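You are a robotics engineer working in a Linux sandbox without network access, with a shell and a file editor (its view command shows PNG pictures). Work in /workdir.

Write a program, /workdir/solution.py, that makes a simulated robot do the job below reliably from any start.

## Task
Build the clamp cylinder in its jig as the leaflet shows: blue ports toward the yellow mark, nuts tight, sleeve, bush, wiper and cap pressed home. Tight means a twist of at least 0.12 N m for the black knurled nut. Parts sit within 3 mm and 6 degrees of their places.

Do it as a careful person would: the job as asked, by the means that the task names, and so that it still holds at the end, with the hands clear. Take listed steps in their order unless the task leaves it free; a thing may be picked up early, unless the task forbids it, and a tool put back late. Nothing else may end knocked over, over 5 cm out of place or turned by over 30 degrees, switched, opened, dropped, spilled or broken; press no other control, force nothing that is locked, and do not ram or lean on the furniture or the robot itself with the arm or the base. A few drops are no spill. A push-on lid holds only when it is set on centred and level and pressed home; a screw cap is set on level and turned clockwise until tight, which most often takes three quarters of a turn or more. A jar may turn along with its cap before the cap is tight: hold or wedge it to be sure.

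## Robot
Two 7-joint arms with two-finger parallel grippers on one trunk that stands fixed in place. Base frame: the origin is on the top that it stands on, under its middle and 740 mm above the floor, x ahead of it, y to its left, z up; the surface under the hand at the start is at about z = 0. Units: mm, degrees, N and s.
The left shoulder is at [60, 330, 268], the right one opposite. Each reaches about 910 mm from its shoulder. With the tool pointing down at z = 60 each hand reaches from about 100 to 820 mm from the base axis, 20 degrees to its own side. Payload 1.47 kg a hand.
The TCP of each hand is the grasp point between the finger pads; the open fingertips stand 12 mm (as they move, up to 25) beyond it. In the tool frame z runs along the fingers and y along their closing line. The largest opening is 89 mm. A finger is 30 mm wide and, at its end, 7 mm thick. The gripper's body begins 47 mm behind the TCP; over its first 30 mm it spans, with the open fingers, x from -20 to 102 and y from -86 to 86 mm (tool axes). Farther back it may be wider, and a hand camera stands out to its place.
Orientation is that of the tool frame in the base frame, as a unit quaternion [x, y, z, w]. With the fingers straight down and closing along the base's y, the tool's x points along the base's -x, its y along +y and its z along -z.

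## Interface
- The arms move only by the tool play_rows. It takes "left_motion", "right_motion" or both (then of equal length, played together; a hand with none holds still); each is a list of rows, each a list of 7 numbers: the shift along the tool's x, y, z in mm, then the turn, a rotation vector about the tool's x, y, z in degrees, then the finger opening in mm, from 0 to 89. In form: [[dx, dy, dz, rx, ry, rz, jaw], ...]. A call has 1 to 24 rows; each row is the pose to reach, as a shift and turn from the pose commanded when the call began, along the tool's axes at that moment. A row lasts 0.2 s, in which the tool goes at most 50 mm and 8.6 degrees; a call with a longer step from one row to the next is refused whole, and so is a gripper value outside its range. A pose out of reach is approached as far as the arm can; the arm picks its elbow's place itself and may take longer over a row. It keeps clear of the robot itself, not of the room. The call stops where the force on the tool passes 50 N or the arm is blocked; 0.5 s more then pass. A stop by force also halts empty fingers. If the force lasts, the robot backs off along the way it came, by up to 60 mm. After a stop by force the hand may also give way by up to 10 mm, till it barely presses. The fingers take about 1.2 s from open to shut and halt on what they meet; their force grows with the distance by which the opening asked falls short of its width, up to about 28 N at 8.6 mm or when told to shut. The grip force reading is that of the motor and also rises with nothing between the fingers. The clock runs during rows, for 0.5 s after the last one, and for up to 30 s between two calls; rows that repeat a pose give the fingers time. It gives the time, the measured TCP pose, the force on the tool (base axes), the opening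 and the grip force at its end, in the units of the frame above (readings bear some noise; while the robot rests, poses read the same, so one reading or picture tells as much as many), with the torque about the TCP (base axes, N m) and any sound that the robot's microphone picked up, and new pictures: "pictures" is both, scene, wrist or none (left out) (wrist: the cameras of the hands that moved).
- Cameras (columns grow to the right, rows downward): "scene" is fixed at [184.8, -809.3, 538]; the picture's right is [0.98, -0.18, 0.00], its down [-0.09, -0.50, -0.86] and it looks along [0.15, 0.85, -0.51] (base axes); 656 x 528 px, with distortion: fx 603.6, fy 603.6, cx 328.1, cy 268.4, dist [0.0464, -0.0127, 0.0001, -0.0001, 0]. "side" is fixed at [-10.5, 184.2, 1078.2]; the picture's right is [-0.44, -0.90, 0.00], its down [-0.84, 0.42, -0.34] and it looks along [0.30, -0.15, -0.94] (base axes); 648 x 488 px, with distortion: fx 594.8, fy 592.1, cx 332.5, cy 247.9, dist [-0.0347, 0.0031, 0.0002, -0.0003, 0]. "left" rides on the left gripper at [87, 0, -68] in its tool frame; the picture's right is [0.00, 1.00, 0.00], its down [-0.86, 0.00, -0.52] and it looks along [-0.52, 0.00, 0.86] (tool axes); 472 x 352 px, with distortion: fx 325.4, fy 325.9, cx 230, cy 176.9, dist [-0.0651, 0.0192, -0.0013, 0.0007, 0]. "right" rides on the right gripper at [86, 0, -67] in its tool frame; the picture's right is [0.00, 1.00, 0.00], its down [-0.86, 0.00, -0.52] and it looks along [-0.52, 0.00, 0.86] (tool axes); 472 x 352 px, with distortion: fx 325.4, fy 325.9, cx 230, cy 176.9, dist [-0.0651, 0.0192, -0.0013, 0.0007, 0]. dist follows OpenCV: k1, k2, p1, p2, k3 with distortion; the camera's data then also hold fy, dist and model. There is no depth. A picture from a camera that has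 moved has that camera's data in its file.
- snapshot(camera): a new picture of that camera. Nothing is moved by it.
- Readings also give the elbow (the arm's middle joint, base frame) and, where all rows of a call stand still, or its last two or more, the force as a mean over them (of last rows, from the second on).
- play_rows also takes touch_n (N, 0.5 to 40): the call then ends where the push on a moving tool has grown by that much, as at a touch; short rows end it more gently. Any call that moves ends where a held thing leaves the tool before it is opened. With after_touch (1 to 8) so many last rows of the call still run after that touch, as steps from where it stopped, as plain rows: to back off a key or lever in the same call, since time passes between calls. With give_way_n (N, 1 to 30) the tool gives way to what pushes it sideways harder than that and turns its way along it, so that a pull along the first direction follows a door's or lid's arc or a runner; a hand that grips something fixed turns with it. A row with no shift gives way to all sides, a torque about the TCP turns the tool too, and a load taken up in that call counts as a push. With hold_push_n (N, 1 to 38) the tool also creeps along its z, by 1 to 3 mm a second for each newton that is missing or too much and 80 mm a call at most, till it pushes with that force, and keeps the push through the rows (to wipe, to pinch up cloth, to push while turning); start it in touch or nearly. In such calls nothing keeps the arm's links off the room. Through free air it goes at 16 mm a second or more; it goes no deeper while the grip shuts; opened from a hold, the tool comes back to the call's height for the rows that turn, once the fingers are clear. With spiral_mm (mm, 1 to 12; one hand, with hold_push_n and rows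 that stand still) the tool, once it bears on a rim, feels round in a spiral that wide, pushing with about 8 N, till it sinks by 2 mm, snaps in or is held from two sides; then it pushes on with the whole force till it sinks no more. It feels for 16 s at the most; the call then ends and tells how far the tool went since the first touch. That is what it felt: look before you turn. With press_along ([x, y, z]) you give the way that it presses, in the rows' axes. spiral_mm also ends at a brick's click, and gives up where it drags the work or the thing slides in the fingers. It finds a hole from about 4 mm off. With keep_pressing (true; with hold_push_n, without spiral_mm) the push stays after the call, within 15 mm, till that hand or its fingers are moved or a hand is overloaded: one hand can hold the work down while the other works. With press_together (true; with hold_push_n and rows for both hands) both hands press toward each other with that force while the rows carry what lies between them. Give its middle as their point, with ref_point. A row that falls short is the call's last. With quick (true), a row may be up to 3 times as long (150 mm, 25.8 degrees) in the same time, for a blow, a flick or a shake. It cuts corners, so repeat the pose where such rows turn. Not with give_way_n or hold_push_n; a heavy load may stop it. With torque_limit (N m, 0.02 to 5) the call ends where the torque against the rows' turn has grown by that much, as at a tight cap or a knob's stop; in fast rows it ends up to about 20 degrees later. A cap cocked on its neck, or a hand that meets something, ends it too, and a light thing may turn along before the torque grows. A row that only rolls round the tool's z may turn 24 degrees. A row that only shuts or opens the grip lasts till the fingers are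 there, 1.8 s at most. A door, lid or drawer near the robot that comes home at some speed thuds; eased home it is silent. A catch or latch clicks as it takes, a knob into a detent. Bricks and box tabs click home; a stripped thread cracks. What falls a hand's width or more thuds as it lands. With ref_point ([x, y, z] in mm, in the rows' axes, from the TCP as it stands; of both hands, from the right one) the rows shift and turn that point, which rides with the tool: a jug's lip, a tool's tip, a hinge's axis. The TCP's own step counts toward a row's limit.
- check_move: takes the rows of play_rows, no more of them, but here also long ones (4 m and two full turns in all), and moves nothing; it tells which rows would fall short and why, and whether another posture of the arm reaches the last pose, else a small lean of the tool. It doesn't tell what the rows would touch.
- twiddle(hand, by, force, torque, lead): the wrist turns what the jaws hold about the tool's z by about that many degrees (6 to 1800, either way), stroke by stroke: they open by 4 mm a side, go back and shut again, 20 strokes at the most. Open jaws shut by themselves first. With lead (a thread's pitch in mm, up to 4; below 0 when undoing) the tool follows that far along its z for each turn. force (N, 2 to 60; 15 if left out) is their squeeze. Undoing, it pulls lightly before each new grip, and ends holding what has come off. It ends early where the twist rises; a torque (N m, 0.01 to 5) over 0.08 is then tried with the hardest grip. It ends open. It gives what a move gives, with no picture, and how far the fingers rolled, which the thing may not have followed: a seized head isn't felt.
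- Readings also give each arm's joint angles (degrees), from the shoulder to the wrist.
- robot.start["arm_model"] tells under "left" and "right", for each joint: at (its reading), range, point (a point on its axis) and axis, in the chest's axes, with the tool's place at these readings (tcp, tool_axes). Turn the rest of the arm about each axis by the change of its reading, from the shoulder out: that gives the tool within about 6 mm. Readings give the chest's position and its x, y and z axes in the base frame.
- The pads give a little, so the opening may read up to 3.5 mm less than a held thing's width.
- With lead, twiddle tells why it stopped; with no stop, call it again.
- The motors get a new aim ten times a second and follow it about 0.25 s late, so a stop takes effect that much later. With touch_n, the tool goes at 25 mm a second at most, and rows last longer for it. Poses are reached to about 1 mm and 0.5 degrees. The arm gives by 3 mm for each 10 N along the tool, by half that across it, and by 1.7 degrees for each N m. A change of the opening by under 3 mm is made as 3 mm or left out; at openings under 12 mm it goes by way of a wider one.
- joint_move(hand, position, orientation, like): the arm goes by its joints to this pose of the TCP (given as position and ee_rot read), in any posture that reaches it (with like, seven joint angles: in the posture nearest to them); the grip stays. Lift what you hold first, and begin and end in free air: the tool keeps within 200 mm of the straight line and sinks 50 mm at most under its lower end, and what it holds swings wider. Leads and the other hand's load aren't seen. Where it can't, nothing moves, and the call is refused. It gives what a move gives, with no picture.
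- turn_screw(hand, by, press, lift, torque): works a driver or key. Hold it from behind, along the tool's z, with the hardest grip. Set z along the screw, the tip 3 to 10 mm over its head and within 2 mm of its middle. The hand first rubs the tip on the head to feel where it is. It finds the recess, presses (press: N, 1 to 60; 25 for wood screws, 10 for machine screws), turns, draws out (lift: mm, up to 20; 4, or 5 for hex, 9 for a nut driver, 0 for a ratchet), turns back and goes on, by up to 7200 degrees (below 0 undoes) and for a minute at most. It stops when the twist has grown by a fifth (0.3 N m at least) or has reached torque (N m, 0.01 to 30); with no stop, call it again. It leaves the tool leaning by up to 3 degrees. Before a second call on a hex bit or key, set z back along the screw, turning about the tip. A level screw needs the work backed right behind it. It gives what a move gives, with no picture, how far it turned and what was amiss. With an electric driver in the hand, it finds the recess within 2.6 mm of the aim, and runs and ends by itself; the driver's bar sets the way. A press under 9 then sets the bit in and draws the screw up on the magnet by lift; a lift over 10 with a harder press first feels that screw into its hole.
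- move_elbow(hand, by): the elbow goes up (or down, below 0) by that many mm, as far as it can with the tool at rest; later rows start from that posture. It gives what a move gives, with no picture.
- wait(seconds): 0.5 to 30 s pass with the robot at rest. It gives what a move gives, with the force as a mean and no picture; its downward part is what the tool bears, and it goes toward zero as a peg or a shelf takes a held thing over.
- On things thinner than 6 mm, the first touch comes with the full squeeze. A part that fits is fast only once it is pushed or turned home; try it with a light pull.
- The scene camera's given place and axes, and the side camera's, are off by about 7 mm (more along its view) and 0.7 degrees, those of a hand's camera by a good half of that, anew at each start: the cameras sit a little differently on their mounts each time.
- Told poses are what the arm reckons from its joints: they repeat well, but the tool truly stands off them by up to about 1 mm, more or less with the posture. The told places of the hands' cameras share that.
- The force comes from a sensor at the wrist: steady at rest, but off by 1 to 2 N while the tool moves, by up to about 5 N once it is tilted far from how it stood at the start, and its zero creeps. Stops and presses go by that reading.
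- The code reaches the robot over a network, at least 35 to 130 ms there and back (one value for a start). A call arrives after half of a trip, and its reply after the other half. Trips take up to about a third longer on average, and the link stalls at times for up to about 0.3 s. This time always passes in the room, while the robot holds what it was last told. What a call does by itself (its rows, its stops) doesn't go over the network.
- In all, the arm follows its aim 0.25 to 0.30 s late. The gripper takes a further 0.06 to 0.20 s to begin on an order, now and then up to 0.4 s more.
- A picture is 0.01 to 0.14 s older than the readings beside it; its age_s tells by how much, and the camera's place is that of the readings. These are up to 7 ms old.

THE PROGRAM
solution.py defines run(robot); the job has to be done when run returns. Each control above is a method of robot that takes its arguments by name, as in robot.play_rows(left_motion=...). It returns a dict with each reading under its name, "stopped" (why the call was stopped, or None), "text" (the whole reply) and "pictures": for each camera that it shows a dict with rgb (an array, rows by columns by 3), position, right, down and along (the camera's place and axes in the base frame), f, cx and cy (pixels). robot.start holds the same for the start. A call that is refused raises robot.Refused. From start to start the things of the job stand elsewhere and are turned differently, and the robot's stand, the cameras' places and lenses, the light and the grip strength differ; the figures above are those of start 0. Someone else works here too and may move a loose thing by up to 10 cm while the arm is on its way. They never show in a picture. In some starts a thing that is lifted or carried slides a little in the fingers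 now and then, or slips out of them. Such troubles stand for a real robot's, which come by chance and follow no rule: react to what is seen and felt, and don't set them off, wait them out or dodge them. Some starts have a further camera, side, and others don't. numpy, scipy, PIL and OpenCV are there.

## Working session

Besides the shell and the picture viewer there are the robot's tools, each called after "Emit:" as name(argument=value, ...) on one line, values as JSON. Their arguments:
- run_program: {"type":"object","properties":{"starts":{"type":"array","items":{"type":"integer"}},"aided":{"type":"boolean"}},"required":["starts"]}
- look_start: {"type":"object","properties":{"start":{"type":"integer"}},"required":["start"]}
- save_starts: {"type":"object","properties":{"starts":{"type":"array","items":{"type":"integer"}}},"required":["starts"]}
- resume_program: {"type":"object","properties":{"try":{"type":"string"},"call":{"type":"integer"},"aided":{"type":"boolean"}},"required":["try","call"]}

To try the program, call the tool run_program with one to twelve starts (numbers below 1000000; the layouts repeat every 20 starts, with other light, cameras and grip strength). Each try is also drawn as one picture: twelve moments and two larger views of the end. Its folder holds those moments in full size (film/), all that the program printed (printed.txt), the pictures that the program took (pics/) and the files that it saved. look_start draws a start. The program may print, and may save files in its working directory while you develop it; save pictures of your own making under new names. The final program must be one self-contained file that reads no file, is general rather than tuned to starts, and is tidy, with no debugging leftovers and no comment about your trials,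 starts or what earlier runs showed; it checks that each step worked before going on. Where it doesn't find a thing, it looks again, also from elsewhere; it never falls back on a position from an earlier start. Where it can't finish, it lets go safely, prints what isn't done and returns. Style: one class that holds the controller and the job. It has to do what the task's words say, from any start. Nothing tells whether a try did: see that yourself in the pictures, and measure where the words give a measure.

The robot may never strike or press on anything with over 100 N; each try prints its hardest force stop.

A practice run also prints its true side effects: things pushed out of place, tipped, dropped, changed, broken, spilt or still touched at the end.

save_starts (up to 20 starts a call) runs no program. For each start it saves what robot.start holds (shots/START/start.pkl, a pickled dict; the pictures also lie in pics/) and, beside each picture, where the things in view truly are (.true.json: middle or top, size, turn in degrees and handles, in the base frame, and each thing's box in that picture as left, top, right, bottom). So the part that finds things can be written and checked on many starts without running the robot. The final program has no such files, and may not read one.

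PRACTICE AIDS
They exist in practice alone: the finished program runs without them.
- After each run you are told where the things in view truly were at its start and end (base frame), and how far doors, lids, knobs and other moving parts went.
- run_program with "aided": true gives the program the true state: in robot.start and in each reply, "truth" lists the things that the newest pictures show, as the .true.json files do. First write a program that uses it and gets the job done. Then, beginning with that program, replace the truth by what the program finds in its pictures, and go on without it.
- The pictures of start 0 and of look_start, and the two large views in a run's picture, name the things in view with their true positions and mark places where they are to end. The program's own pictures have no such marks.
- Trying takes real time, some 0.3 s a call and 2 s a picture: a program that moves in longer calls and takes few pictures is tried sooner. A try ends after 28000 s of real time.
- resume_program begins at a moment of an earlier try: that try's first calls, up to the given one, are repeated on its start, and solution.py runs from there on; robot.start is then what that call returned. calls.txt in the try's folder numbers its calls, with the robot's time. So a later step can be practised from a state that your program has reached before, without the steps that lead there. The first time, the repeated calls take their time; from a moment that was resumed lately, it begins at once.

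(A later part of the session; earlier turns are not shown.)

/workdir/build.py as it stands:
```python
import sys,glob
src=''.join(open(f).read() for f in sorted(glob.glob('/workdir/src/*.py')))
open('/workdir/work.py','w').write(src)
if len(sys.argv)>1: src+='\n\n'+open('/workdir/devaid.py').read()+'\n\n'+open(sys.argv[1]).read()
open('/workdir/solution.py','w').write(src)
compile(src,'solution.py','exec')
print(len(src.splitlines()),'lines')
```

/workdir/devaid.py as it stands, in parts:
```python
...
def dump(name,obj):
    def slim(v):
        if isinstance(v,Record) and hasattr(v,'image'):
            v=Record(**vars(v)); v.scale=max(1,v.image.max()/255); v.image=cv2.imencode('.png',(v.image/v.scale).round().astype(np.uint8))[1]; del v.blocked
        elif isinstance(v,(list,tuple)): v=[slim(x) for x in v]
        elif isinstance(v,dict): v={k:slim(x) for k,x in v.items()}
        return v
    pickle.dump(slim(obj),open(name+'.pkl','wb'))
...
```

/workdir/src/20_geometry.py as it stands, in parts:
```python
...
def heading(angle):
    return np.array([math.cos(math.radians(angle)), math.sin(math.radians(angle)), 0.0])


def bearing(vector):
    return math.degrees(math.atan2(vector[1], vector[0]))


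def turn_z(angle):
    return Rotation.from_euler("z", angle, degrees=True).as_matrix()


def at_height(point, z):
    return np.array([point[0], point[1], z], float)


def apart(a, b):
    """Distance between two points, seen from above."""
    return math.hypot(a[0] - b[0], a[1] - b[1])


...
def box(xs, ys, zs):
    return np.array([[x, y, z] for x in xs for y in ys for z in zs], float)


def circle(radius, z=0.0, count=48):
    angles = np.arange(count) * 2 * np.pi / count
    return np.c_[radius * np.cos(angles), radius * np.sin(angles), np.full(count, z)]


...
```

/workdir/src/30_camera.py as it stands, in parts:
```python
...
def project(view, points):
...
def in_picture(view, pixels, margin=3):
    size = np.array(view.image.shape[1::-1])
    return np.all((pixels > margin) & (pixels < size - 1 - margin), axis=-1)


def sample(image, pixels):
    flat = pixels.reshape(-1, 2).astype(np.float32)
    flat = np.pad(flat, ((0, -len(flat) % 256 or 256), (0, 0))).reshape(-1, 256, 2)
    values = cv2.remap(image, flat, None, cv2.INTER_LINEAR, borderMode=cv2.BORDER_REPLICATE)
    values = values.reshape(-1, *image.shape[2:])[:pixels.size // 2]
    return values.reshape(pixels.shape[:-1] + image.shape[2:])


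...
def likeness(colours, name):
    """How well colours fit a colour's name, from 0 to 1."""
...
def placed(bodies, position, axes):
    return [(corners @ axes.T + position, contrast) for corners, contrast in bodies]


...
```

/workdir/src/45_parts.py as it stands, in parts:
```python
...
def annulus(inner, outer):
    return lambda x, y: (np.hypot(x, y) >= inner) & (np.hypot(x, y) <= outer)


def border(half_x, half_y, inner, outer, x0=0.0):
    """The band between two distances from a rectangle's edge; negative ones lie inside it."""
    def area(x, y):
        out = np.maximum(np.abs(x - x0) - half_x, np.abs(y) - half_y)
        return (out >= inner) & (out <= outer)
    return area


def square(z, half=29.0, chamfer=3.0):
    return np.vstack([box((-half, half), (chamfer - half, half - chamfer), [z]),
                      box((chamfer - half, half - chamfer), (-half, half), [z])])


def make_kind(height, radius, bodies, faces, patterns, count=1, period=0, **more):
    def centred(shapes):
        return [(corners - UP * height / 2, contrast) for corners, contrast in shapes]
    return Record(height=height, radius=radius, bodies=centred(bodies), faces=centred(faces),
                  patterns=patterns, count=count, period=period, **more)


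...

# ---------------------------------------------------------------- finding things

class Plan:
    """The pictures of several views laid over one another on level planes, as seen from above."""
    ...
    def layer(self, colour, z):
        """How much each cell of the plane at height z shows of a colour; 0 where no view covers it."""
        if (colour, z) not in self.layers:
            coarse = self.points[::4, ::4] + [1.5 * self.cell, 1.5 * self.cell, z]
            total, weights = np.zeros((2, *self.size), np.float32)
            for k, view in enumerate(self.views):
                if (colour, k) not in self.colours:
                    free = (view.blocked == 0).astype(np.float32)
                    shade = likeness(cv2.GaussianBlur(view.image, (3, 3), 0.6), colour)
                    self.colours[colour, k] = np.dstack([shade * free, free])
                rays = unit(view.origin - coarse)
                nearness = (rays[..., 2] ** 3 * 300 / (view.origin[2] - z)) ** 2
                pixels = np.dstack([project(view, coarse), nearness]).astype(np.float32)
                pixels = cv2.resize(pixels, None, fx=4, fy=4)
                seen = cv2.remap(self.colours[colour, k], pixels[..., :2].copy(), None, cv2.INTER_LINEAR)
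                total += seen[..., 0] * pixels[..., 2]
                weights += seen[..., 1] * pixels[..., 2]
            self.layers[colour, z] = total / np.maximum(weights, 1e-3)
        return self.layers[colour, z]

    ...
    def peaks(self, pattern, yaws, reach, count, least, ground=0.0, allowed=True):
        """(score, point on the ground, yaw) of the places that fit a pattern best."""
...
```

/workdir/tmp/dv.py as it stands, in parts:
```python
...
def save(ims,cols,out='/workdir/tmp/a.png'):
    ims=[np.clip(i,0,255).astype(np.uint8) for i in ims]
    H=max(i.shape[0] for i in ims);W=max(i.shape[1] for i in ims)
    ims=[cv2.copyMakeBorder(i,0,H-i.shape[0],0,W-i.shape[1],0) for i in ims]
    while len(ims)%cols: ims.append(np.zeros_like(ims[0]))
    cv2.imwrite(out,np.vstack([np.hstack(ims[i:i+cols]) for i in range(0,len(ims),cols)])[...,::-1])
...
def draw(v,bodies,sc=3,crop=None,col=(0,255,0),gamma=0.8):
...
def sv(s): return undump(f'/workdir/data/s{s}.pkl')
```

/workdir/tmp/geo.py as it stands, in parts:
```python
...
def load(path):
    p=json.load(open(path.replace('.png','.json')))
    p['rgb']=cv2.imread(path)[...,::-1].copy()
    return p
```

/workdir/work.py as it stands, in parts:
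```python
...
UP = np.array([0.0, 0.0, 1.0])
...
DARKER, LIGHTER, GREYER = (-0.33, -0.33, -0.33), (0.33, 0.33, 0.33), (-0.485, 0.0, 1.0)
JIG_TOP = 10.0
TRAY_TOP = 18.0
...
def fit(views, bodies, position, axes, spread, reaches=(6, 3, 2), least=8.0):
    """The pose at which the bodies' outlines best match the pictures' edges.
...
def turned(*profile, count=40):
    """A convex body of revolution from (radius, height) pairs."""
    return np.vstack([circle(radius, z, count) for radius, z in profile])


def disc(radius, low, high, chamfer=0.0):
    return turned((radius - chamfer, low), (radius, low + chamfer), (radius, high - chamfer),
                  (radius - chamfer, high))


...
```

View /workdir/tmp/a.png

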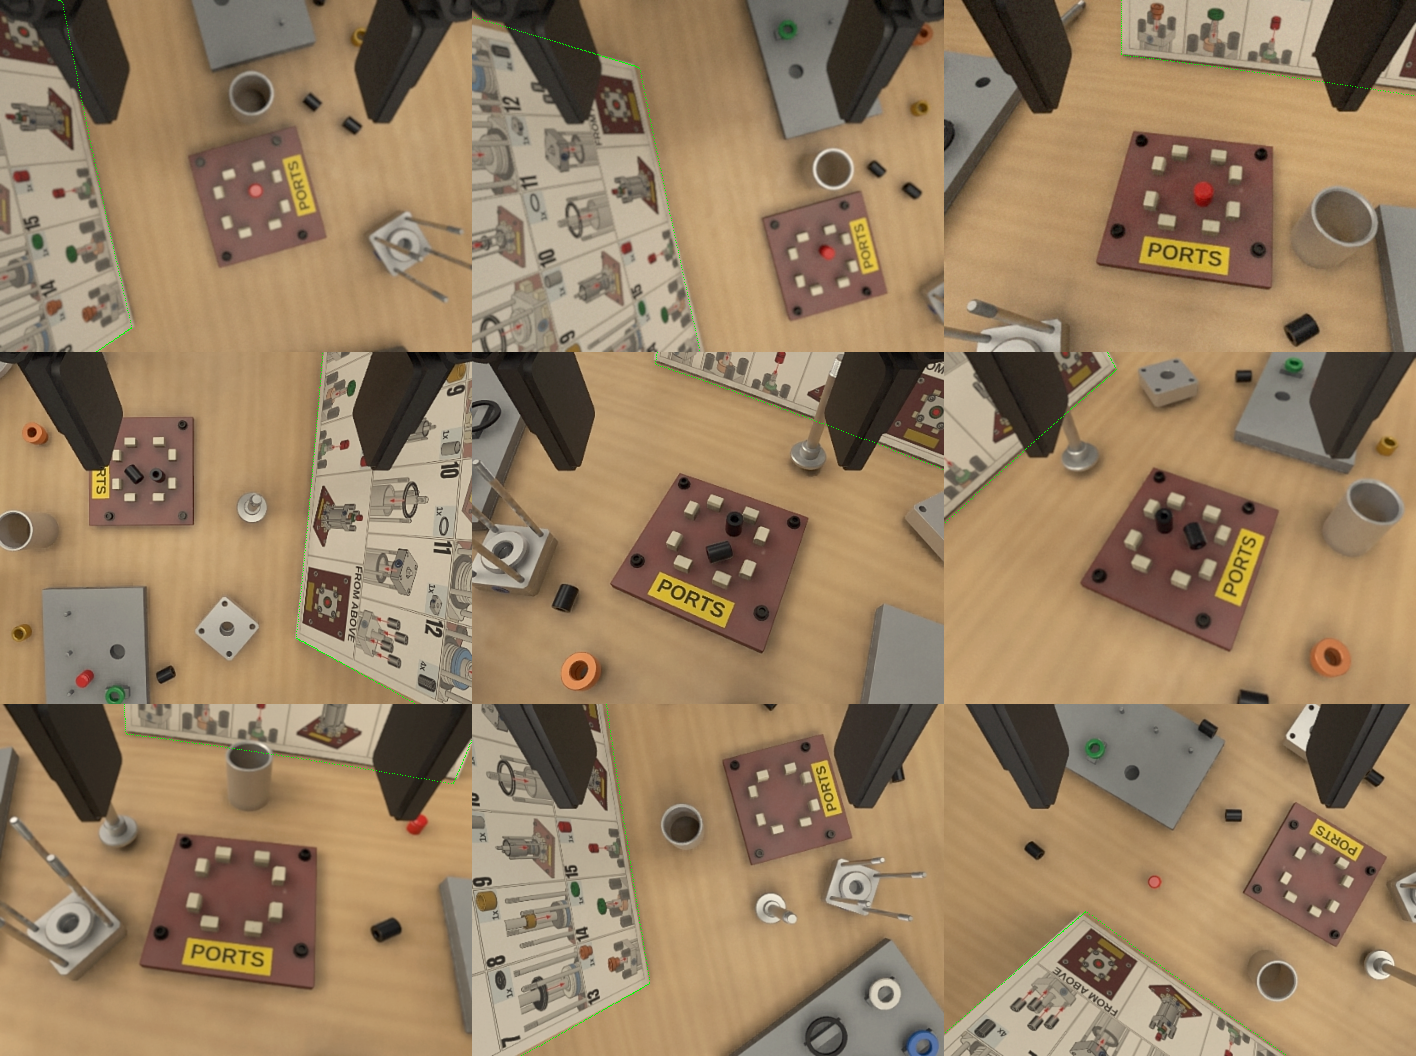

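View /workdir/start0/pics/000_scene.png

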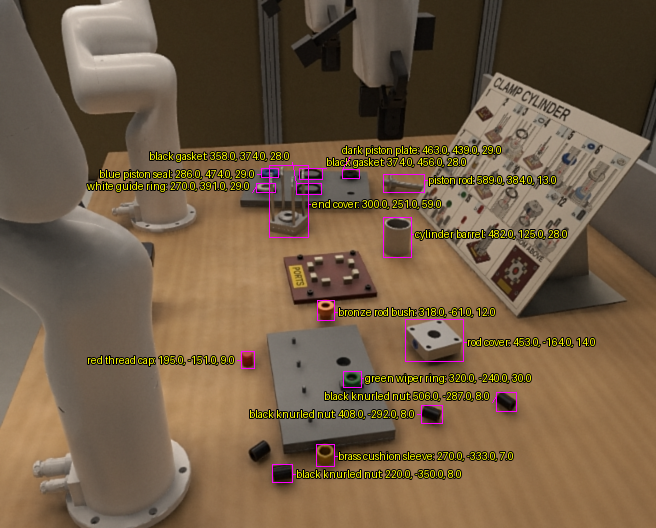

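```bash
cd /workdir && python3 - <<'E'
p='/workdir/src/45_parts.py'; s=open(p).read()
a=s.index('def make_kind'); b=s.index('# ---------------------------------------------------------------- finding things')
s=s[:a]+'''def make_kind(height, solids, bodies, faces, patterns, count=1, period=0, on_bar=False):
    def centred(shapes):
        return [(corners - UP * height / 2, contrast) for corners, contrast in shapes]
    return Record(height=height, radius=max(half + rounding for _, _, half, rounding, _, _ in solids),
                  solids=solids, bodies=centred(bodies), faces=centred(faces), patterns=patterns,
                  count=count, period=period, on_bar=on_bar)


def ring_kind(colour, contrast, radius, bore, height, count=1):
    pattern = [(colour, height, annulus(bore + 0.5, radius - 0.5), 1),
               (colour, height, annulus(radius + 3, radius + 7), -1),
               (colour, height, annulus(0, max(bore - 3, 2)), -0.4)]
    return make_kind(height, [(0, 0, 0, radius, 0, height)], [(disc(radius, 0, height, 0.5), contrast)], [],
                     {"upright": pattern}, count, on_bar=True)


def plug_kind(colour, contrast, profile, bore, count=1):
    radius, height = max(r for r, _ in profile), profile[-1][1]
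    pattern = [(colour, 0.7 * height, annulus(bore, radius), 1),
               (colour, 0.7 * height, annulus(radius + 6, radius + 10), -1)]
    faces = [(circle(bore, height), DARKER)] if bore else []
    return make_kind(height, [(0, 0, 0, radius, 0, height)], [(turned(*profile), contrast)], faces,
                     {"either": pattern}, count)


TIE_RODS = np.array([[22.0, 22, 0], [-22, -22, 0], [22, -22, 0], [-22, 22, 0]])
PARTS = {
    "rod cover": make_kind(
        27, [(0, 0, 26, 3, 0, 27)], [],
        [(square(27), GREYER), (circle(9.5, 27), DARKER)] + [(circle(3.7, 27, 16) + at, DARKER) for at in TIE_RODS],
        {"upright": [("grey", 27, border(29, 29, -16, -2), 1), ("grey", 27, border(29, 29, 4, 10), -0.8)]},
        period=90),
    "end cover": make_kind(
        117, [(0, 0, 26, 3, 0, 20), (0, 0, 0, 20, 20, 29)] + [(x, y, 0, 3, 20, 117) for x, y, _ in TIE_RODS], [],
        [(square(20), GREYER), (circle(20, 28), None), (circle(8, 28), DARKER)]
        + [(circle(2.7, 117, 12) + at, GREYER) for at in TIE_RODS],
        {"upright": [("grey", 20, border(29, 29, -8, -2), 0.5), ("grey", 28, annulus(10, 19), 0.5),
                     ("grey", 20, border(29, 29, 4, 10), -0.8)]}, period=90),
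    "barrel": make_kind(
        56, [(0, 0, 0, 23.5, 0, 56)], [], [(circle(23.5, 56), GREYER), (circle(20.5, 56), DARKER)],
        {"upright": [("grey", 56, annulus(20.5, 23.5), 1.2), ("grey", 56, annulus(27, 31), -0.6),
                     ("grey", 56, annulus(0, 17), -0.6)]}),
    "blue seal": ring_kind("blue", (-0.7, 0, 0.7), 19.5, 10.5, 6),
    "white ring": ring_kind("white", (0, 0.3, 0.7), 19.5, 10.5, 6),
    "gasket": ring_kind("dark", DARKER, 26, 20.5, 4, count=2),
    "piston plate": ring_kind("dark", DARKER, 19, 6.5, 6),
    "wiper": ring_kind("green", (-0.6, 1, -0.4), 11.5, 6, 8),
    "piston rod": make_kind(
        127, [(0, 0, 0, 19.5, 12, 17), (0, 0, 0, 10, 0, 29), (0, 0, 0, 6, 29, 127)],
        [(turned((19.5, 13), (19.5, 17)), GREYER), (turned((5, 116), (5, 126), (4, 127)), None),
         (turned((6, 35), (6, 113)), None)], [],
        {"upright": [("grey", 17, annulus(12, 18.5), 0.7), ("grey", 127, annulus(0, 4), 0.5),
                     ("grey", 17, annulus(23, 28), -0.7), ("grey", 127, annulus(11, 16), -0.3)],
         "lying": [("grey", 17, border(50, 3, -9, 0, 10), 0.8), ("grey", 26, border(3, 14, -9, 0, -47), 0.4),
                   ("grey", 15, border(56, 6, 4, 10, 7), -0.8)]}),
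    "bush": plug_kind("bronze", (0.8, -0.8, -0.2), [(9, 0), (13, 12), (13, 23)], 6.5),
    "cap": plug_kind("red", (0.5, -1, 0.3), [(8, 0), (8, 17), (7, 18)], 0),
    "sleeve": plug_kind("brass", (0.1, 0.2, -1), [(9.5, 0), (10, 1), (10, 13), (9.5, 14)], 6.5),
    "nut": plug_kind("dark", DARKER, [(7.5, 0), (8, 0.5), (8, 19.5), (7.5, 20)], 0, count=4),
}

# The trays: half sizes, the socket (x, y, radius) and the pegs.
TRAYS = (((85, 135), (42.5, 95, 8.5), []),
         ((105, 65), (-25, 30, 10), [(x, -30) for x in (-75, -25, 25, 75)]))
BAR_TOP = 26.0
LEAFLET = np.vstack([box((-4, 137), (-214, 214), [0]), box([133], (-214, 214), [270])])


# ---------------------------------------------------------------- solids

def prism(middle, yaw, half_x, half_y, rounding, low, high):
    """An upright solid over a rounded rectangle, as a row of numbers."""
    return [middle[0], middle[1], yaw, half_x, half_y, rounding, low, high]


def solids_of(part):
    """The prisms that hold a part as it lies."""
    kind, found = PARTS[part.name], []
    for x, y, half, rounding, low, high in kind.solids:
        ends = part.position + (np.array([[x, y, low], [x, y, high]]) - UP * kind.height / 2) @ part.axes.T
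        if abs(part.axes[2, 2]) > 0.8:
            found.append(prism(ends.mean(0), bearing(part.axes[:, 0]), half, half, rounding, *sorted(ends[:, 2])))
        else:
            found.append(prism(ends.mean(0), bearing(part.axes[:, 2]), apart(*ends) / 2, half + rounding, 0,
                               ends[:, 2].min() - rounding, ends[:, 2].max() + rounding))
    return found


def distances(points, solids):
    """How far each point lies outside each prism as seen from above; negative within."""
    x, y, yaw, half_x, half_y, rounding = np.array(solids, np.float32).reshape(-1, 8).T[:6]
    cos, sin = np.cos(np.radians(yaw)), np.sin(np.radians(yaw))
    dx, dy = points[..., :1].astype(np.float32) - x, points[..., 1:2].astype(np.float32) - y
    out_x, out_y = np.abs(dx * cos + dy * sin) - half_x, np.abs(dy * cos - dx * sin) - half_y
    return (np.hypot(np.maximum(out_x, 0), np.maximum(out_y, 0)) + np.minimum(np.maximum(out_x, out_y), 0)
            - rounding)


def ground_under(points, floors):
    return np.max((distances(points, floors) < 0) * np.array(floors)[:, 7], axis=-1)


def hide(views, corners):
    """Marks what a convex body covers in the views as of no further use."""
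    for view in views:
        if np.any((corners - view.origin) @ view.axes[2] > 20):
            cv2.fillConvexPoly(view.blocked, cv2.convexHull(project(view, corners).round().astype(np.int32)), 255)


def hide_solids(views, solids, margin=2.0):
    for x, y, yaw, half_x, half_y, rounding, low, high in solids:
        corners = box((-half_x, half_x), (-half_y, half_y), (low, high)) @ turn_z(yaw).T + [x, y, 0]
        hide(views, (corners[:, None] + circle(rounding + margin, 0, 16)).reshape(-1, 3))


def copies(views):
    """The same views, with masks of their own."""
    return [Record(**{**vars(view), "blocked": view.blocked.copy()}) for view in views]


'''+s[b:]
s=s.replace('''                if (colour, k) not in self.colours:
                    free = (view.blocked == 0).astype(np.float32)
                    shade = likeness(cv2.GaussianBlur(view.image, (3, 3), 0.6), colour)
                    self.colours[colour, k] = np.dstack([shade * free, free])
''','''                if (colour, k) not in self.colours:
                    self.colours[colour, k] = likeness(cv2.GaussianBlur(view.image, (3, 3), 0.6), colour)
                free = (view.blocked == 0).astype(np.float32)
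''').replace('''seen = cv2.remap(self.colours[colour, k], pixels[..., :2].copy(), None, cv2.INTER_LINEAR)''','''seen = cv2.remap(np.dstack([self.colours[colour, k] * free, free]), pixels[..., :2].copy(), None,
                                 cv2.INTER_LINEAR)''')
s=s.rstrip()+'''


def best_views(views, point, count=3):
    """The nearest views in which the point shows."""
    def shows(view):
        pixels = project(view, point + circle(8, 0, 6))
        return np.mean(in_picture(view, pixels, 6) & (sample(view.blocked, pixels) == 0)) > 0.6
    return sorted(filter(shows, views), key=lambda view: np.linalg.norm(view.origin - point))[:count]


def find_furniture(views, jig):
    """The fixed things: floors to lie on, solids to keep off, spots that look like parts, the leaflet."""
    plan = Plan(views, (-100, -900), (1000, 900), 7.0)
    floors = [prism(jig.middle - 7.5 * heading(jig.yaw), jig.yaw, 67.5, 70, 0, 0, JIG_TOP)]
    screws = box((-45, 45), (-55, 55), [0]) @ turn_z(jig.yaw).T + jig.middle
    spots = [prism(screw, 0, 0, 0, 5.5, JIG_TOP, JIG_TOP + 6) for screw in screws]
    solids = spots + [prism(jig.middle + turn_z(jig.yaw + 90 * quarter) @ [34.8, side, 0], jig.yaw + 90 * quarter,
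                            5.2, 6.6, 0, JIG_TOP, 22) for quarter in range(4) for side in (-18.1, 18.1)]
    trays = []
    for (half_x, half_y), (x, y, radius), pegs in TRAYS:
        pattern = [("grey", TRAY_TOP, border(half_x, half_y, -22, -2), 1),
                   ("grey", TRAY_TOP, border(half_x, half_y, 4, 22), -1)]
        for _, middle, yaw in plan.peaks(pattern, range(0, 180, 5), math.hypot(half_x, half_y) + 30, 1, 0.65):
            edge = [(box((-half_x, half_x), (-half_y, half_y), [TRAY_TOP]), GREYER)]
            tray = fit(views, edge, middle, turn_z(yaw), (5, 5, 0, 0, 0, 3), (9, 4, 2))
            socket = [(circle(radius, TRAY_TOP) + [x, y, 0], DARKER)]
            axes = max((tray.axes, turn_z(180) @ tray.axes), key=lambda axes: fit(
                views, socket, tray.position, axes, (1, 1, 0, 0, 0, 0), (3,)).match)
            floors.append(prism(tray.position, bearing(axes[:, 0]), half_x, half_y, 0, 0, TRAY_TOP))
            spots.append(prism(tray.position + axes @ [x, y, 0], 0, 0, 0, radius, TRAY_TOP, TRAY_TOP))
            solids += [prism(tray.position + axes @ [*peg, 0], 0, 0, 0, 3, TRAY_TOP, 30) for peg in pegs]
    pattern = [("wood", 0, border(8, 205, -99, 0, -14), 0.4), ("grey", 0, border(10, 205, -99, 0, 14), 0.6),
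               ("wood", 0, border(10, 205, -99, 0, 14), -0.6),
               ("wood", 0, lambda x, y: (np.abs(x - 14) < 10) & (np.abs(np.abs(y) - 240) < 25), 0.2)]
    leaflets = []
    for _, foot, yaw in plan.peaks(pattern, jig.yaw + np.arange(-45, 46, 3), 270, 1, 0.6):
        leaflets.append(LEAFLET @ turn_z(yaw).T + foot)
        solids += [prism(foot + (front + 137) / 2 * heading(yaw), yaw, (137 - front) / 2, 216, 0, 0, 2 * front + 44)
                   for front in range(-6, 120, 15)]
    return Record(floors=floors, solids=solids, spots=spots, leaflets=leaflets)


def lying(yaw, dip=0.0):
    """The axes of a part that lies with its top toward yaw, that much below the level."""
    return turn_z(yaw) @ Rotation.from_euler("y", 90 + dip, degrees=True).as_matrix()


def fit_part(views, name, position, axes, spread, reaches=(5, 3, 2)):
    kind = PARTS[name]
    found = fit(views, kind.bodies + kind.faces * bool(axes[2, 2] > 0.8), position, axes, spread, reaches)
    found.name = name
    return found


def settle(views, name, way, foot, yaw):
    """The part that best explains a peak of its pattern, from the ways in which it can lie there."""
    kind = PARTS[name]
    upright = (foot + UP * kind.height / 2, turn_z(yaw), (3, 3, 4, 0, 0, 6 * bool(kind.period)))
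    if way == "upright":
        guesses = [upright]
    elif way == "lying":
        guesses = [(foot + UP * 13, lying(yaw, 7), (5, 5, 1, 1, 1, 5))]
    else:
        guesses = [upright] + [(foot + UP * kind.radius, lying(turn), (3, 3, 4, 4, 4, 25))
                               for turn in range(0, 360 if name == "bush" else 180, 45)]
    near = best_views(views, at_height(foot, foot[2] + min(kind.height, 20)))
    fits = [fit_part(near, name, *guess) for guess in guesses if near]
    return max(fits, key=lambda f: f.match + 0.05 * (f.tilt < 1), default=None)


def find_parts(views, wanted, furniture, known, low=(-60, -900), high=(950, 900)):
    """Looks for so many parts of each name, leaving out what known solids cover."""
    views = copies(views)
    hide_solids(views, furniture.spots + known)
    for leaflet in furniture.leaflets:
        hide(views, leaflet)
    plan = Plan(views, low, high, 2.0)
    ground = ground_under(plan.points, furniture.floors)
    parts = []
    for name, kind in PARTS.items():
        if not wanted.get(name):
            continue
        level = np.where(kind.on_bar & (ground == TRAY_TOP), BAR_TOP, ground)
        candidates = []
        for way, pattern in kind.patterns.items():
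            yaws = range(0, 360, 6) if way == "lying" else range(0, kind.period or 1, 10)
            reach = 76 if way == "lying" else 1.4 * kind.radius + 12
            for score, foot, yaw in plan.peaks(pattern, yaws, reach, wanted[name] + 2, 0.2, level):
                part = settle(views, name, way, foot, yaw)
                if part:
                    part.score = score
                    candidates.append(part)
        candidates.sort(key=lambda part: -part.match - 0.5 * part.score)
        for part in candidates[:wanted[name]]:
            parts.append(part)
            hide_solids(views, solids_of(part))
        LOG[name] = candidates
        plan.layers.clear()
    return parts


LOG = {}


'''
s=s.replace('    trays = []\n','')
open(p,'w').write(s)
E
python3 build.py; cd tmp; cat > t9.py <<'E'
from dv import *
import time,sys
NAME={'end cover':'end cover','piston rod':'piston rod','black gasket':'gasket','blue piston seal':'blue seal','white guide ring':'white ring','dark piston plate':'piston plate','cylinder barrel':'barrel','rod cover':'rod cover','brass cushion sleeve':'sleeve','bronze rod bush':'bush','green wiper ring':'wiper','red thread cap':'cap','black knurled nut':'nut'}
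BASES=[prism((60,y),0,0,0,68,0,330) for y in(-330,330)]+[prism((20,0),0,0,0,58,0,300)]
def run(s):
    d=sv(s); t0=time.time()
    F=find_furniture(d['views'],d['jig']); t1=time.time()
    parts=find_parts(d['views'],{n:k.count for n,k in PARTS.items()},F,BASES)
    out=f'{s} t {t1-t0:.0f}+{time.time()-t1:.0f} fl{len(F.floors)} lf{len(F.leaflets)}'
    for n,k in PARTS.items():
        T=[t for t in d['things'] if NAME[t['name']]==n]; c=work.LOG[n]; got=c[:k.count]
        errs=[min([np.linalg.norm(p.position-t['centre']) for p in got]+[999]) for t in T]
        tl=[min(got,key=lambda p:np.linalg.norm(p.position-t['centre'])).tilt for t in T] if got else []
        bad=any((a>45)!=(45<t['tilt']<135) for a,t in zip(tl,T))
        lo=min(got,key=lambda p:p.match) if got else None; nx=c[k.count] if len(c)>k.count else None
        f=lambda p:'-' if p is None else f'{p.match*100:.0f}/{p.score*100:.0f}'
        out+=f' |{n[:2]+n[-1]} {max(errs+[0]):.1f}{"T!" if bad else ""} {f(lo)} {f(nx)}'
    pickle.dump((F,parts),open(f'/workdir/data/inv{s}.pkl','wb'))
    return out
if __name__=='__main__':
    from multiprocessing import Pool
    cv2.setNumThreads(1)
    with Pool(2) as P:
        for o in P.imap(run,[int(a) for a in sys.argv[1:]] or range(20,40)): print(o,flush=True)
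E
OMP_NUM_THREADS=1 python3 t9.py
```

```text
987 lines
20 t 3+28 fl3 lf1 |ror 0.5 82/98 59/88 |enr 0.7 70/95 17/62 |bal 1.9 88/102 11/55 |bll 1.0 83/96 - |whg 1.0 72/93 20/22 |gat 0.8 84/57 12/23 |pie 1.4 81/66 - |wir 1.5 65/88 - |pid 1.2 66/93 60/91 |buh 1.3 78/79 24/40 |cap 1.5 53/74 - |sle 1.2 59/96 64/72 |nut 1.2 64/62 -
21 t 3+29 fl3 lf1 |ror 1.4 78/96 68/94 |enr 1.7 62/96 11/67 |bal 1.2 83/87 13/25 |bll 0.9 90/96 - |whg 1.1 70/94 31/37 |gat 2.0 89/80 - |pie 2.0 81/75 19/23 |wir 0.5 64/84 - |pid 3.3 54/103 27/74 |buh 0.4 80/97 15/43 |cap 1.0 72/78 - |sle 1.8 80/83 62/72 |nut 0.8 79/74 -
22 t 2+28 fl3 lf1 |ror 0.3 93/98 56/87 |enr 1.1 68/92 22/64 |bal 0.7 71/94 24/29 |bll 1.5 92/98 - |whg 1.0 71/91 19/23 |gat 1.2 95/85 - |pie 0.9 74/55 - |wir 0.8 71/94 - |pid 0.9 45/94 19/84 |buh 1.1 87/97 - |cap 1.3 89/74 - |sle 217.9T! 69/72 65/75 |nut 1.1 74/68 33/26
23 t 3+28 fl3 lf1 |ror 2.0 82/96 55/85 |enr 1.0 68/93 27/57 |bal 1.0 74/97 16/29 |bll 1.3 89/97 - |whg 2.8 87/95 24/48 |gat 1.9 88/81 - |pie 1.6 84/78 14/23 |wir 1.6 73/89 - |pid 2.8 53/101 19/81 |buh 0.8 90/93 24/34 |cap 0.2 78/84 - |sle 0.6 61/85 64/72 |nut 1.1 77/81 -
24 t 3+28 fl3 lf1 |ror 1.6 92/96 50/88 |enr 0.8 67/92 21/63 |bal 1.5 74/90 - |bll 2.2 94/98 - |whg 1.5 71/96 18/23 |gat 2.5 95/85 - |pie 2.3 87/72 15/23 |wir 0.8 67/95 - |pid 2.2 56/103 16/71 |buh 1.0 94/97 26/40 |cap 0.9 77/80 - |sle 2.0 59/85 52/70 |nut 1.4 76/74 -
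25 t 3+29 fl3 lf1 |ror 0.5 95/96 69/89 |enr 0.4 71/93 8/71 |bal 0.8 90/94 22/50 |bll 0.6 89/98 - |whg 0.3 72/92 27/46 |gat 1.4 93/82 - |pie 1.6 91/52 17/23 |wir 0.5 69/94 - |pid 3.9 57/106 35/94 |buh 1.0 86/97 23/45 |cap 1.7 72/75 - |sle 2.4 76/92 65/72 |nut 1.7 71/92 -
26 t 3+29 fl3 lf1 |ror 0.5 84/99 52/88 |enr 1.1 64/92 16/57 |bal 1.0 73/91 24/49 |bll 1.3 84/99 - |whg 0.8 65/91 25/32 |gat 1.7 95/88 - |pie 1.9 87/85 19/22 |wir 1.0 67/83 - |pid 1.2 50/102 29/80 |buh 1.0 89/89 23/37 |cap 0.9 63/51 - |sle 0.6 81/83 48/71 |nut 2.4 66/86 -
27 t 3+30 fl3 lf1 |ror 0.2 89/97 55/86 |enr 0.4 60/93 18/59 |bal 0.5 78/89 11/59 |bll 1.5 89/98 - |whg 2.5 76/93 31/26 |gat 0.8 93/81 - |pie 3.2 89/62 - |wir 1.0 78/88 - |pid 1.9 46/102 27/99 |buh 1.2 86/97 23/50 |cap 1.7 67/70 - |sle 0.6 81/88 64/72 |nut 1.0 61/71 -
28 t 3+30 fl3 lf1 |ror 1.0 96/96 48/86 |enr 1.3 60/90 22/63 |bal 0.2 59/98 18/49 |bll 0.6 89/97 - |whg 0.9 70/92 44/40 |gat 1.9 94/83 - |pie 0.9 94/63 18/24 |wir 1.4 77/88 - |pid 3.0 59/98 28/82 |buh 2.1 89/81 23/44 |cap 1.4 73/80 - |sle 1.7 67/86 61/70 |nut 1.6 68/84 -
29 t 3+29 fl3 lf1 |ror 0.8 88/96 57/87 |enr 0.5 65/93 4/63 |bal 1.3 85/98 9/42 |bll 1.2 93/96 - |whg 0.9 72/93 19/23 |gat 1.3 92/78 - |pie 0.4 87/62 16/25 |wir 1.1 73/74 - |pid 4.9 68/100 33/80 |buh 1.1 93/97 18/41 |cap 1.8 73/79 - |sle 85.6 51/71 50/72 |nut 2.1 70/94 23/24
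30 t 3+32 fl3 lf1 |ror 0.4 81/96 55/87 |enr 2.7 61/92 18/63 |bal 1.3 69/97 21/56 |bll 0.9 94/96 - |whg 0.8 63/95 34/38 |gat 1.2 92/78 - |pie 1.1 89/78 20/25 |wir 1.9 65/91 - |pid 2.8 55/102 12/64 |buh 1.6 89/98 13/36 |cap 1.5 73/81 - |sle 0.5 79/85 51/71 |nut 2.7 75/82 30/23
31 t 3+30 fl3 lf1 |ror 0.9 82/95 43/87 |enr 1.2 60/91 19/59 |bal 2.7 87/102 10/42 |bll 2.3 91/97 - |whg 0.5 73/95 0/26 |gat 0.9 95/86 - |pie 1.9 81/80 - |wir 0.6 72/94 - |pid 309.4T! 60/92 55/97 |buh 1.0 79/96 26/33 |cap 1.1 75/81 - |sle 1.1 85/84 67/72 |nut 0.9 52/78 -
32 t 3+32 fl3 lf1 |ror 1.0 95/94 45/88 |enr 1.8 55/91 12/67 |bal 1.1 93/99 15/51 |bll 1.2 89/97 - |whg 2.4 71/91 36/44 |gat 1.0 92/90 - |pie 1.9 64/82 23/22 |wir 0.8 65/93 - |pid 3.1 50/102 32/100 |buh 0.6 69/97 - |cap 1.9 72/80 - |sle 1.5 61/90 49/70 |nut 1.7 57/83 24/28
33 t 3+32 fl3 lf1 |ror 0.7 90/96 70/96 |enr 1.2 70/96 17/61 |bal 0.3 86/103 10/33 |bll 2.0 94/98 - |whg 1.7 60/92 27/25 |gat 1.8 92/84 - |pie 1.8 95/61 14/21 |wir 1.1 71/93 - |pid 1.9 43/101 13/68 |buh 1.4 84/97 23/36 |cap 1.2 88/85 - |sle 2.0 81/81 65/72 |nut 1.7 83/81 -
34 t 3+31 fl3 lf1 |ror 0.4 96/97 57/87 |enr 2.3 62/92 22/64 |bal 1.7 68/91 15/37 |bll 1.8 94/98 - |whg 1.5 65/89 24/22 |gat 2.3 95/84 - |pie 1.5 85/89 20/21 |wir 1.3 65/92 - |pid 3.2 52/102 33/81 |buh 1.7 93/96 - |cap 0.7 90/83 - |sle 0.2 75/85 65/71 |nut 1.3 60/68 -
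35 t 3+32 fl3 lf1 |ror 1.5 82/97 54/88 |enr 3.2 63/92 16/60 |bal 2.0 88/99 11/44 |bll 0.6 94/96 - |whg 1.3 67/96 34/47 |gat 1.0 92/80 - |pie 1.6 89/77 13/22 |wir 0.9 74/93 - |pid 1.6 51/105 34/102 |buh 0.5 91/97 22/39 |cap 1.5 81/84 - |sle 1.2 74/89 51/72 |nut 1.6 80/79 30/32
36 t 3+33 fl3 lf1 |ror 0.3 90/97 45/89 |enr 1.7 50/93 23/60 |bal 2.8 74/96 9/35 |bll 1.5 96/96 - |whg 0.8 65/97 40/25 |gat 1.1 94/85 - |pie 1.6 78/74 13/22 |wir 0.4 70/94 - |pid 1.6 50/102 27/92 |buh 1.0 94/97 27/43 |cap 1.3 79/68 - |sle 1.1 73/89 65/71 |nut 1.2 74/82 -
37 t 3+33 fl3 lf1 |ror 0.8 61/96 55/87 |enr 5.0 54/92 18/60 |bal 1.8 68/95 22/49 |bll 2.6 89/97 - |whg 2.9 69/96 17/24 |gat 1.9 67/83 - |pie 0.6 65/63 14/21 |wir 2.4 45/80 - |pid 1.6 48/106 30/82 |buh 2.5 79/85 23/34 |cap 3.7 79/80 - |sle 2.9 69/93 44/69 |nut 5.0 52/81 -
38 t 3+32 fl3 lf1 |ror 1.5 91/96 60/90 |enr 1.1 73/93 13/58 |bal 1.8 75/92 15/48 |bll 1.5 89/99 - |whg 0.7 68/87 35/37 |gat 1.8 93/87 - |pie 1.2 84/71 13/22 |wir 1.9 79/94 - |pid 3.1 56/98 29/82 |buh 0.2 92/88 20/44 |cap 2.0 92/70 - |sle 0.9 73/81 58/72 |nut 1.7 90/76 -
39 t 3+31 fl3 lf1 |ror 0.7 97/97 54/86 |enr 2.7 65/89 18/59 |bal 1.6 85/98 20/47 |bll 1.4 89/96 - |whg 0.8 67/92 33/25 |gat 0.9 92/85 - |pie 0.8 85/79 22/21 |wir 0.6 68/87 - |pid 3.7 50/105 12/56 |buh 0.7 71/60 29/26 |cap 1.0 69/90 - |sle 2.0 88/75 61/75 |nut 1.2 81/83 -
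```

```bash
cd /workdir/tmp; cat > t10.py <<'E'
from dv import *
import pickle
ims=[]
d=sv(31); F,parts=pickle.load(open('/workdir/data/inv31.pkl','rb'))
p=[p for p in parts if p.name=='piston rod'][0]; print(p.position)
for v in best_views(d['views'],p.position,2): ims.append(draw(v,placed(PARTS[p.name].bodies,p.position,p.axes),3,15))
for s in(20,22,29,25):
    d=sv(s); F,parts=pickle.load(open(f'/workdir/data/inv{s}.pkl','rb'))
    p=[p for p in parts if p.name=='piston rod'][0]; v=[v for v in d['close'] if v.tag['name']=='piston rod'][0]
    print(p.position-v.tag['centre'],p.tilt)
    for u in [v]+best_views(d['views'],p.position,1):
        ims.append(draw(u,placed(PARTS[p.name].bodies,p.position,p.axes),3,12))
save(ims,5)
E
python3 t10.py
```

```text
[752.03 129.91  13.01]
[-0.16  1.18  0.02] 96.77221502707968
[ 0.11 -0.74  0.5 ] 96.668942078504
[-1.15 -0.3  -4.73] 8.537736462515939e-07
[ 0.45  1.37 -3.62] 5.399738656763834e-06
```

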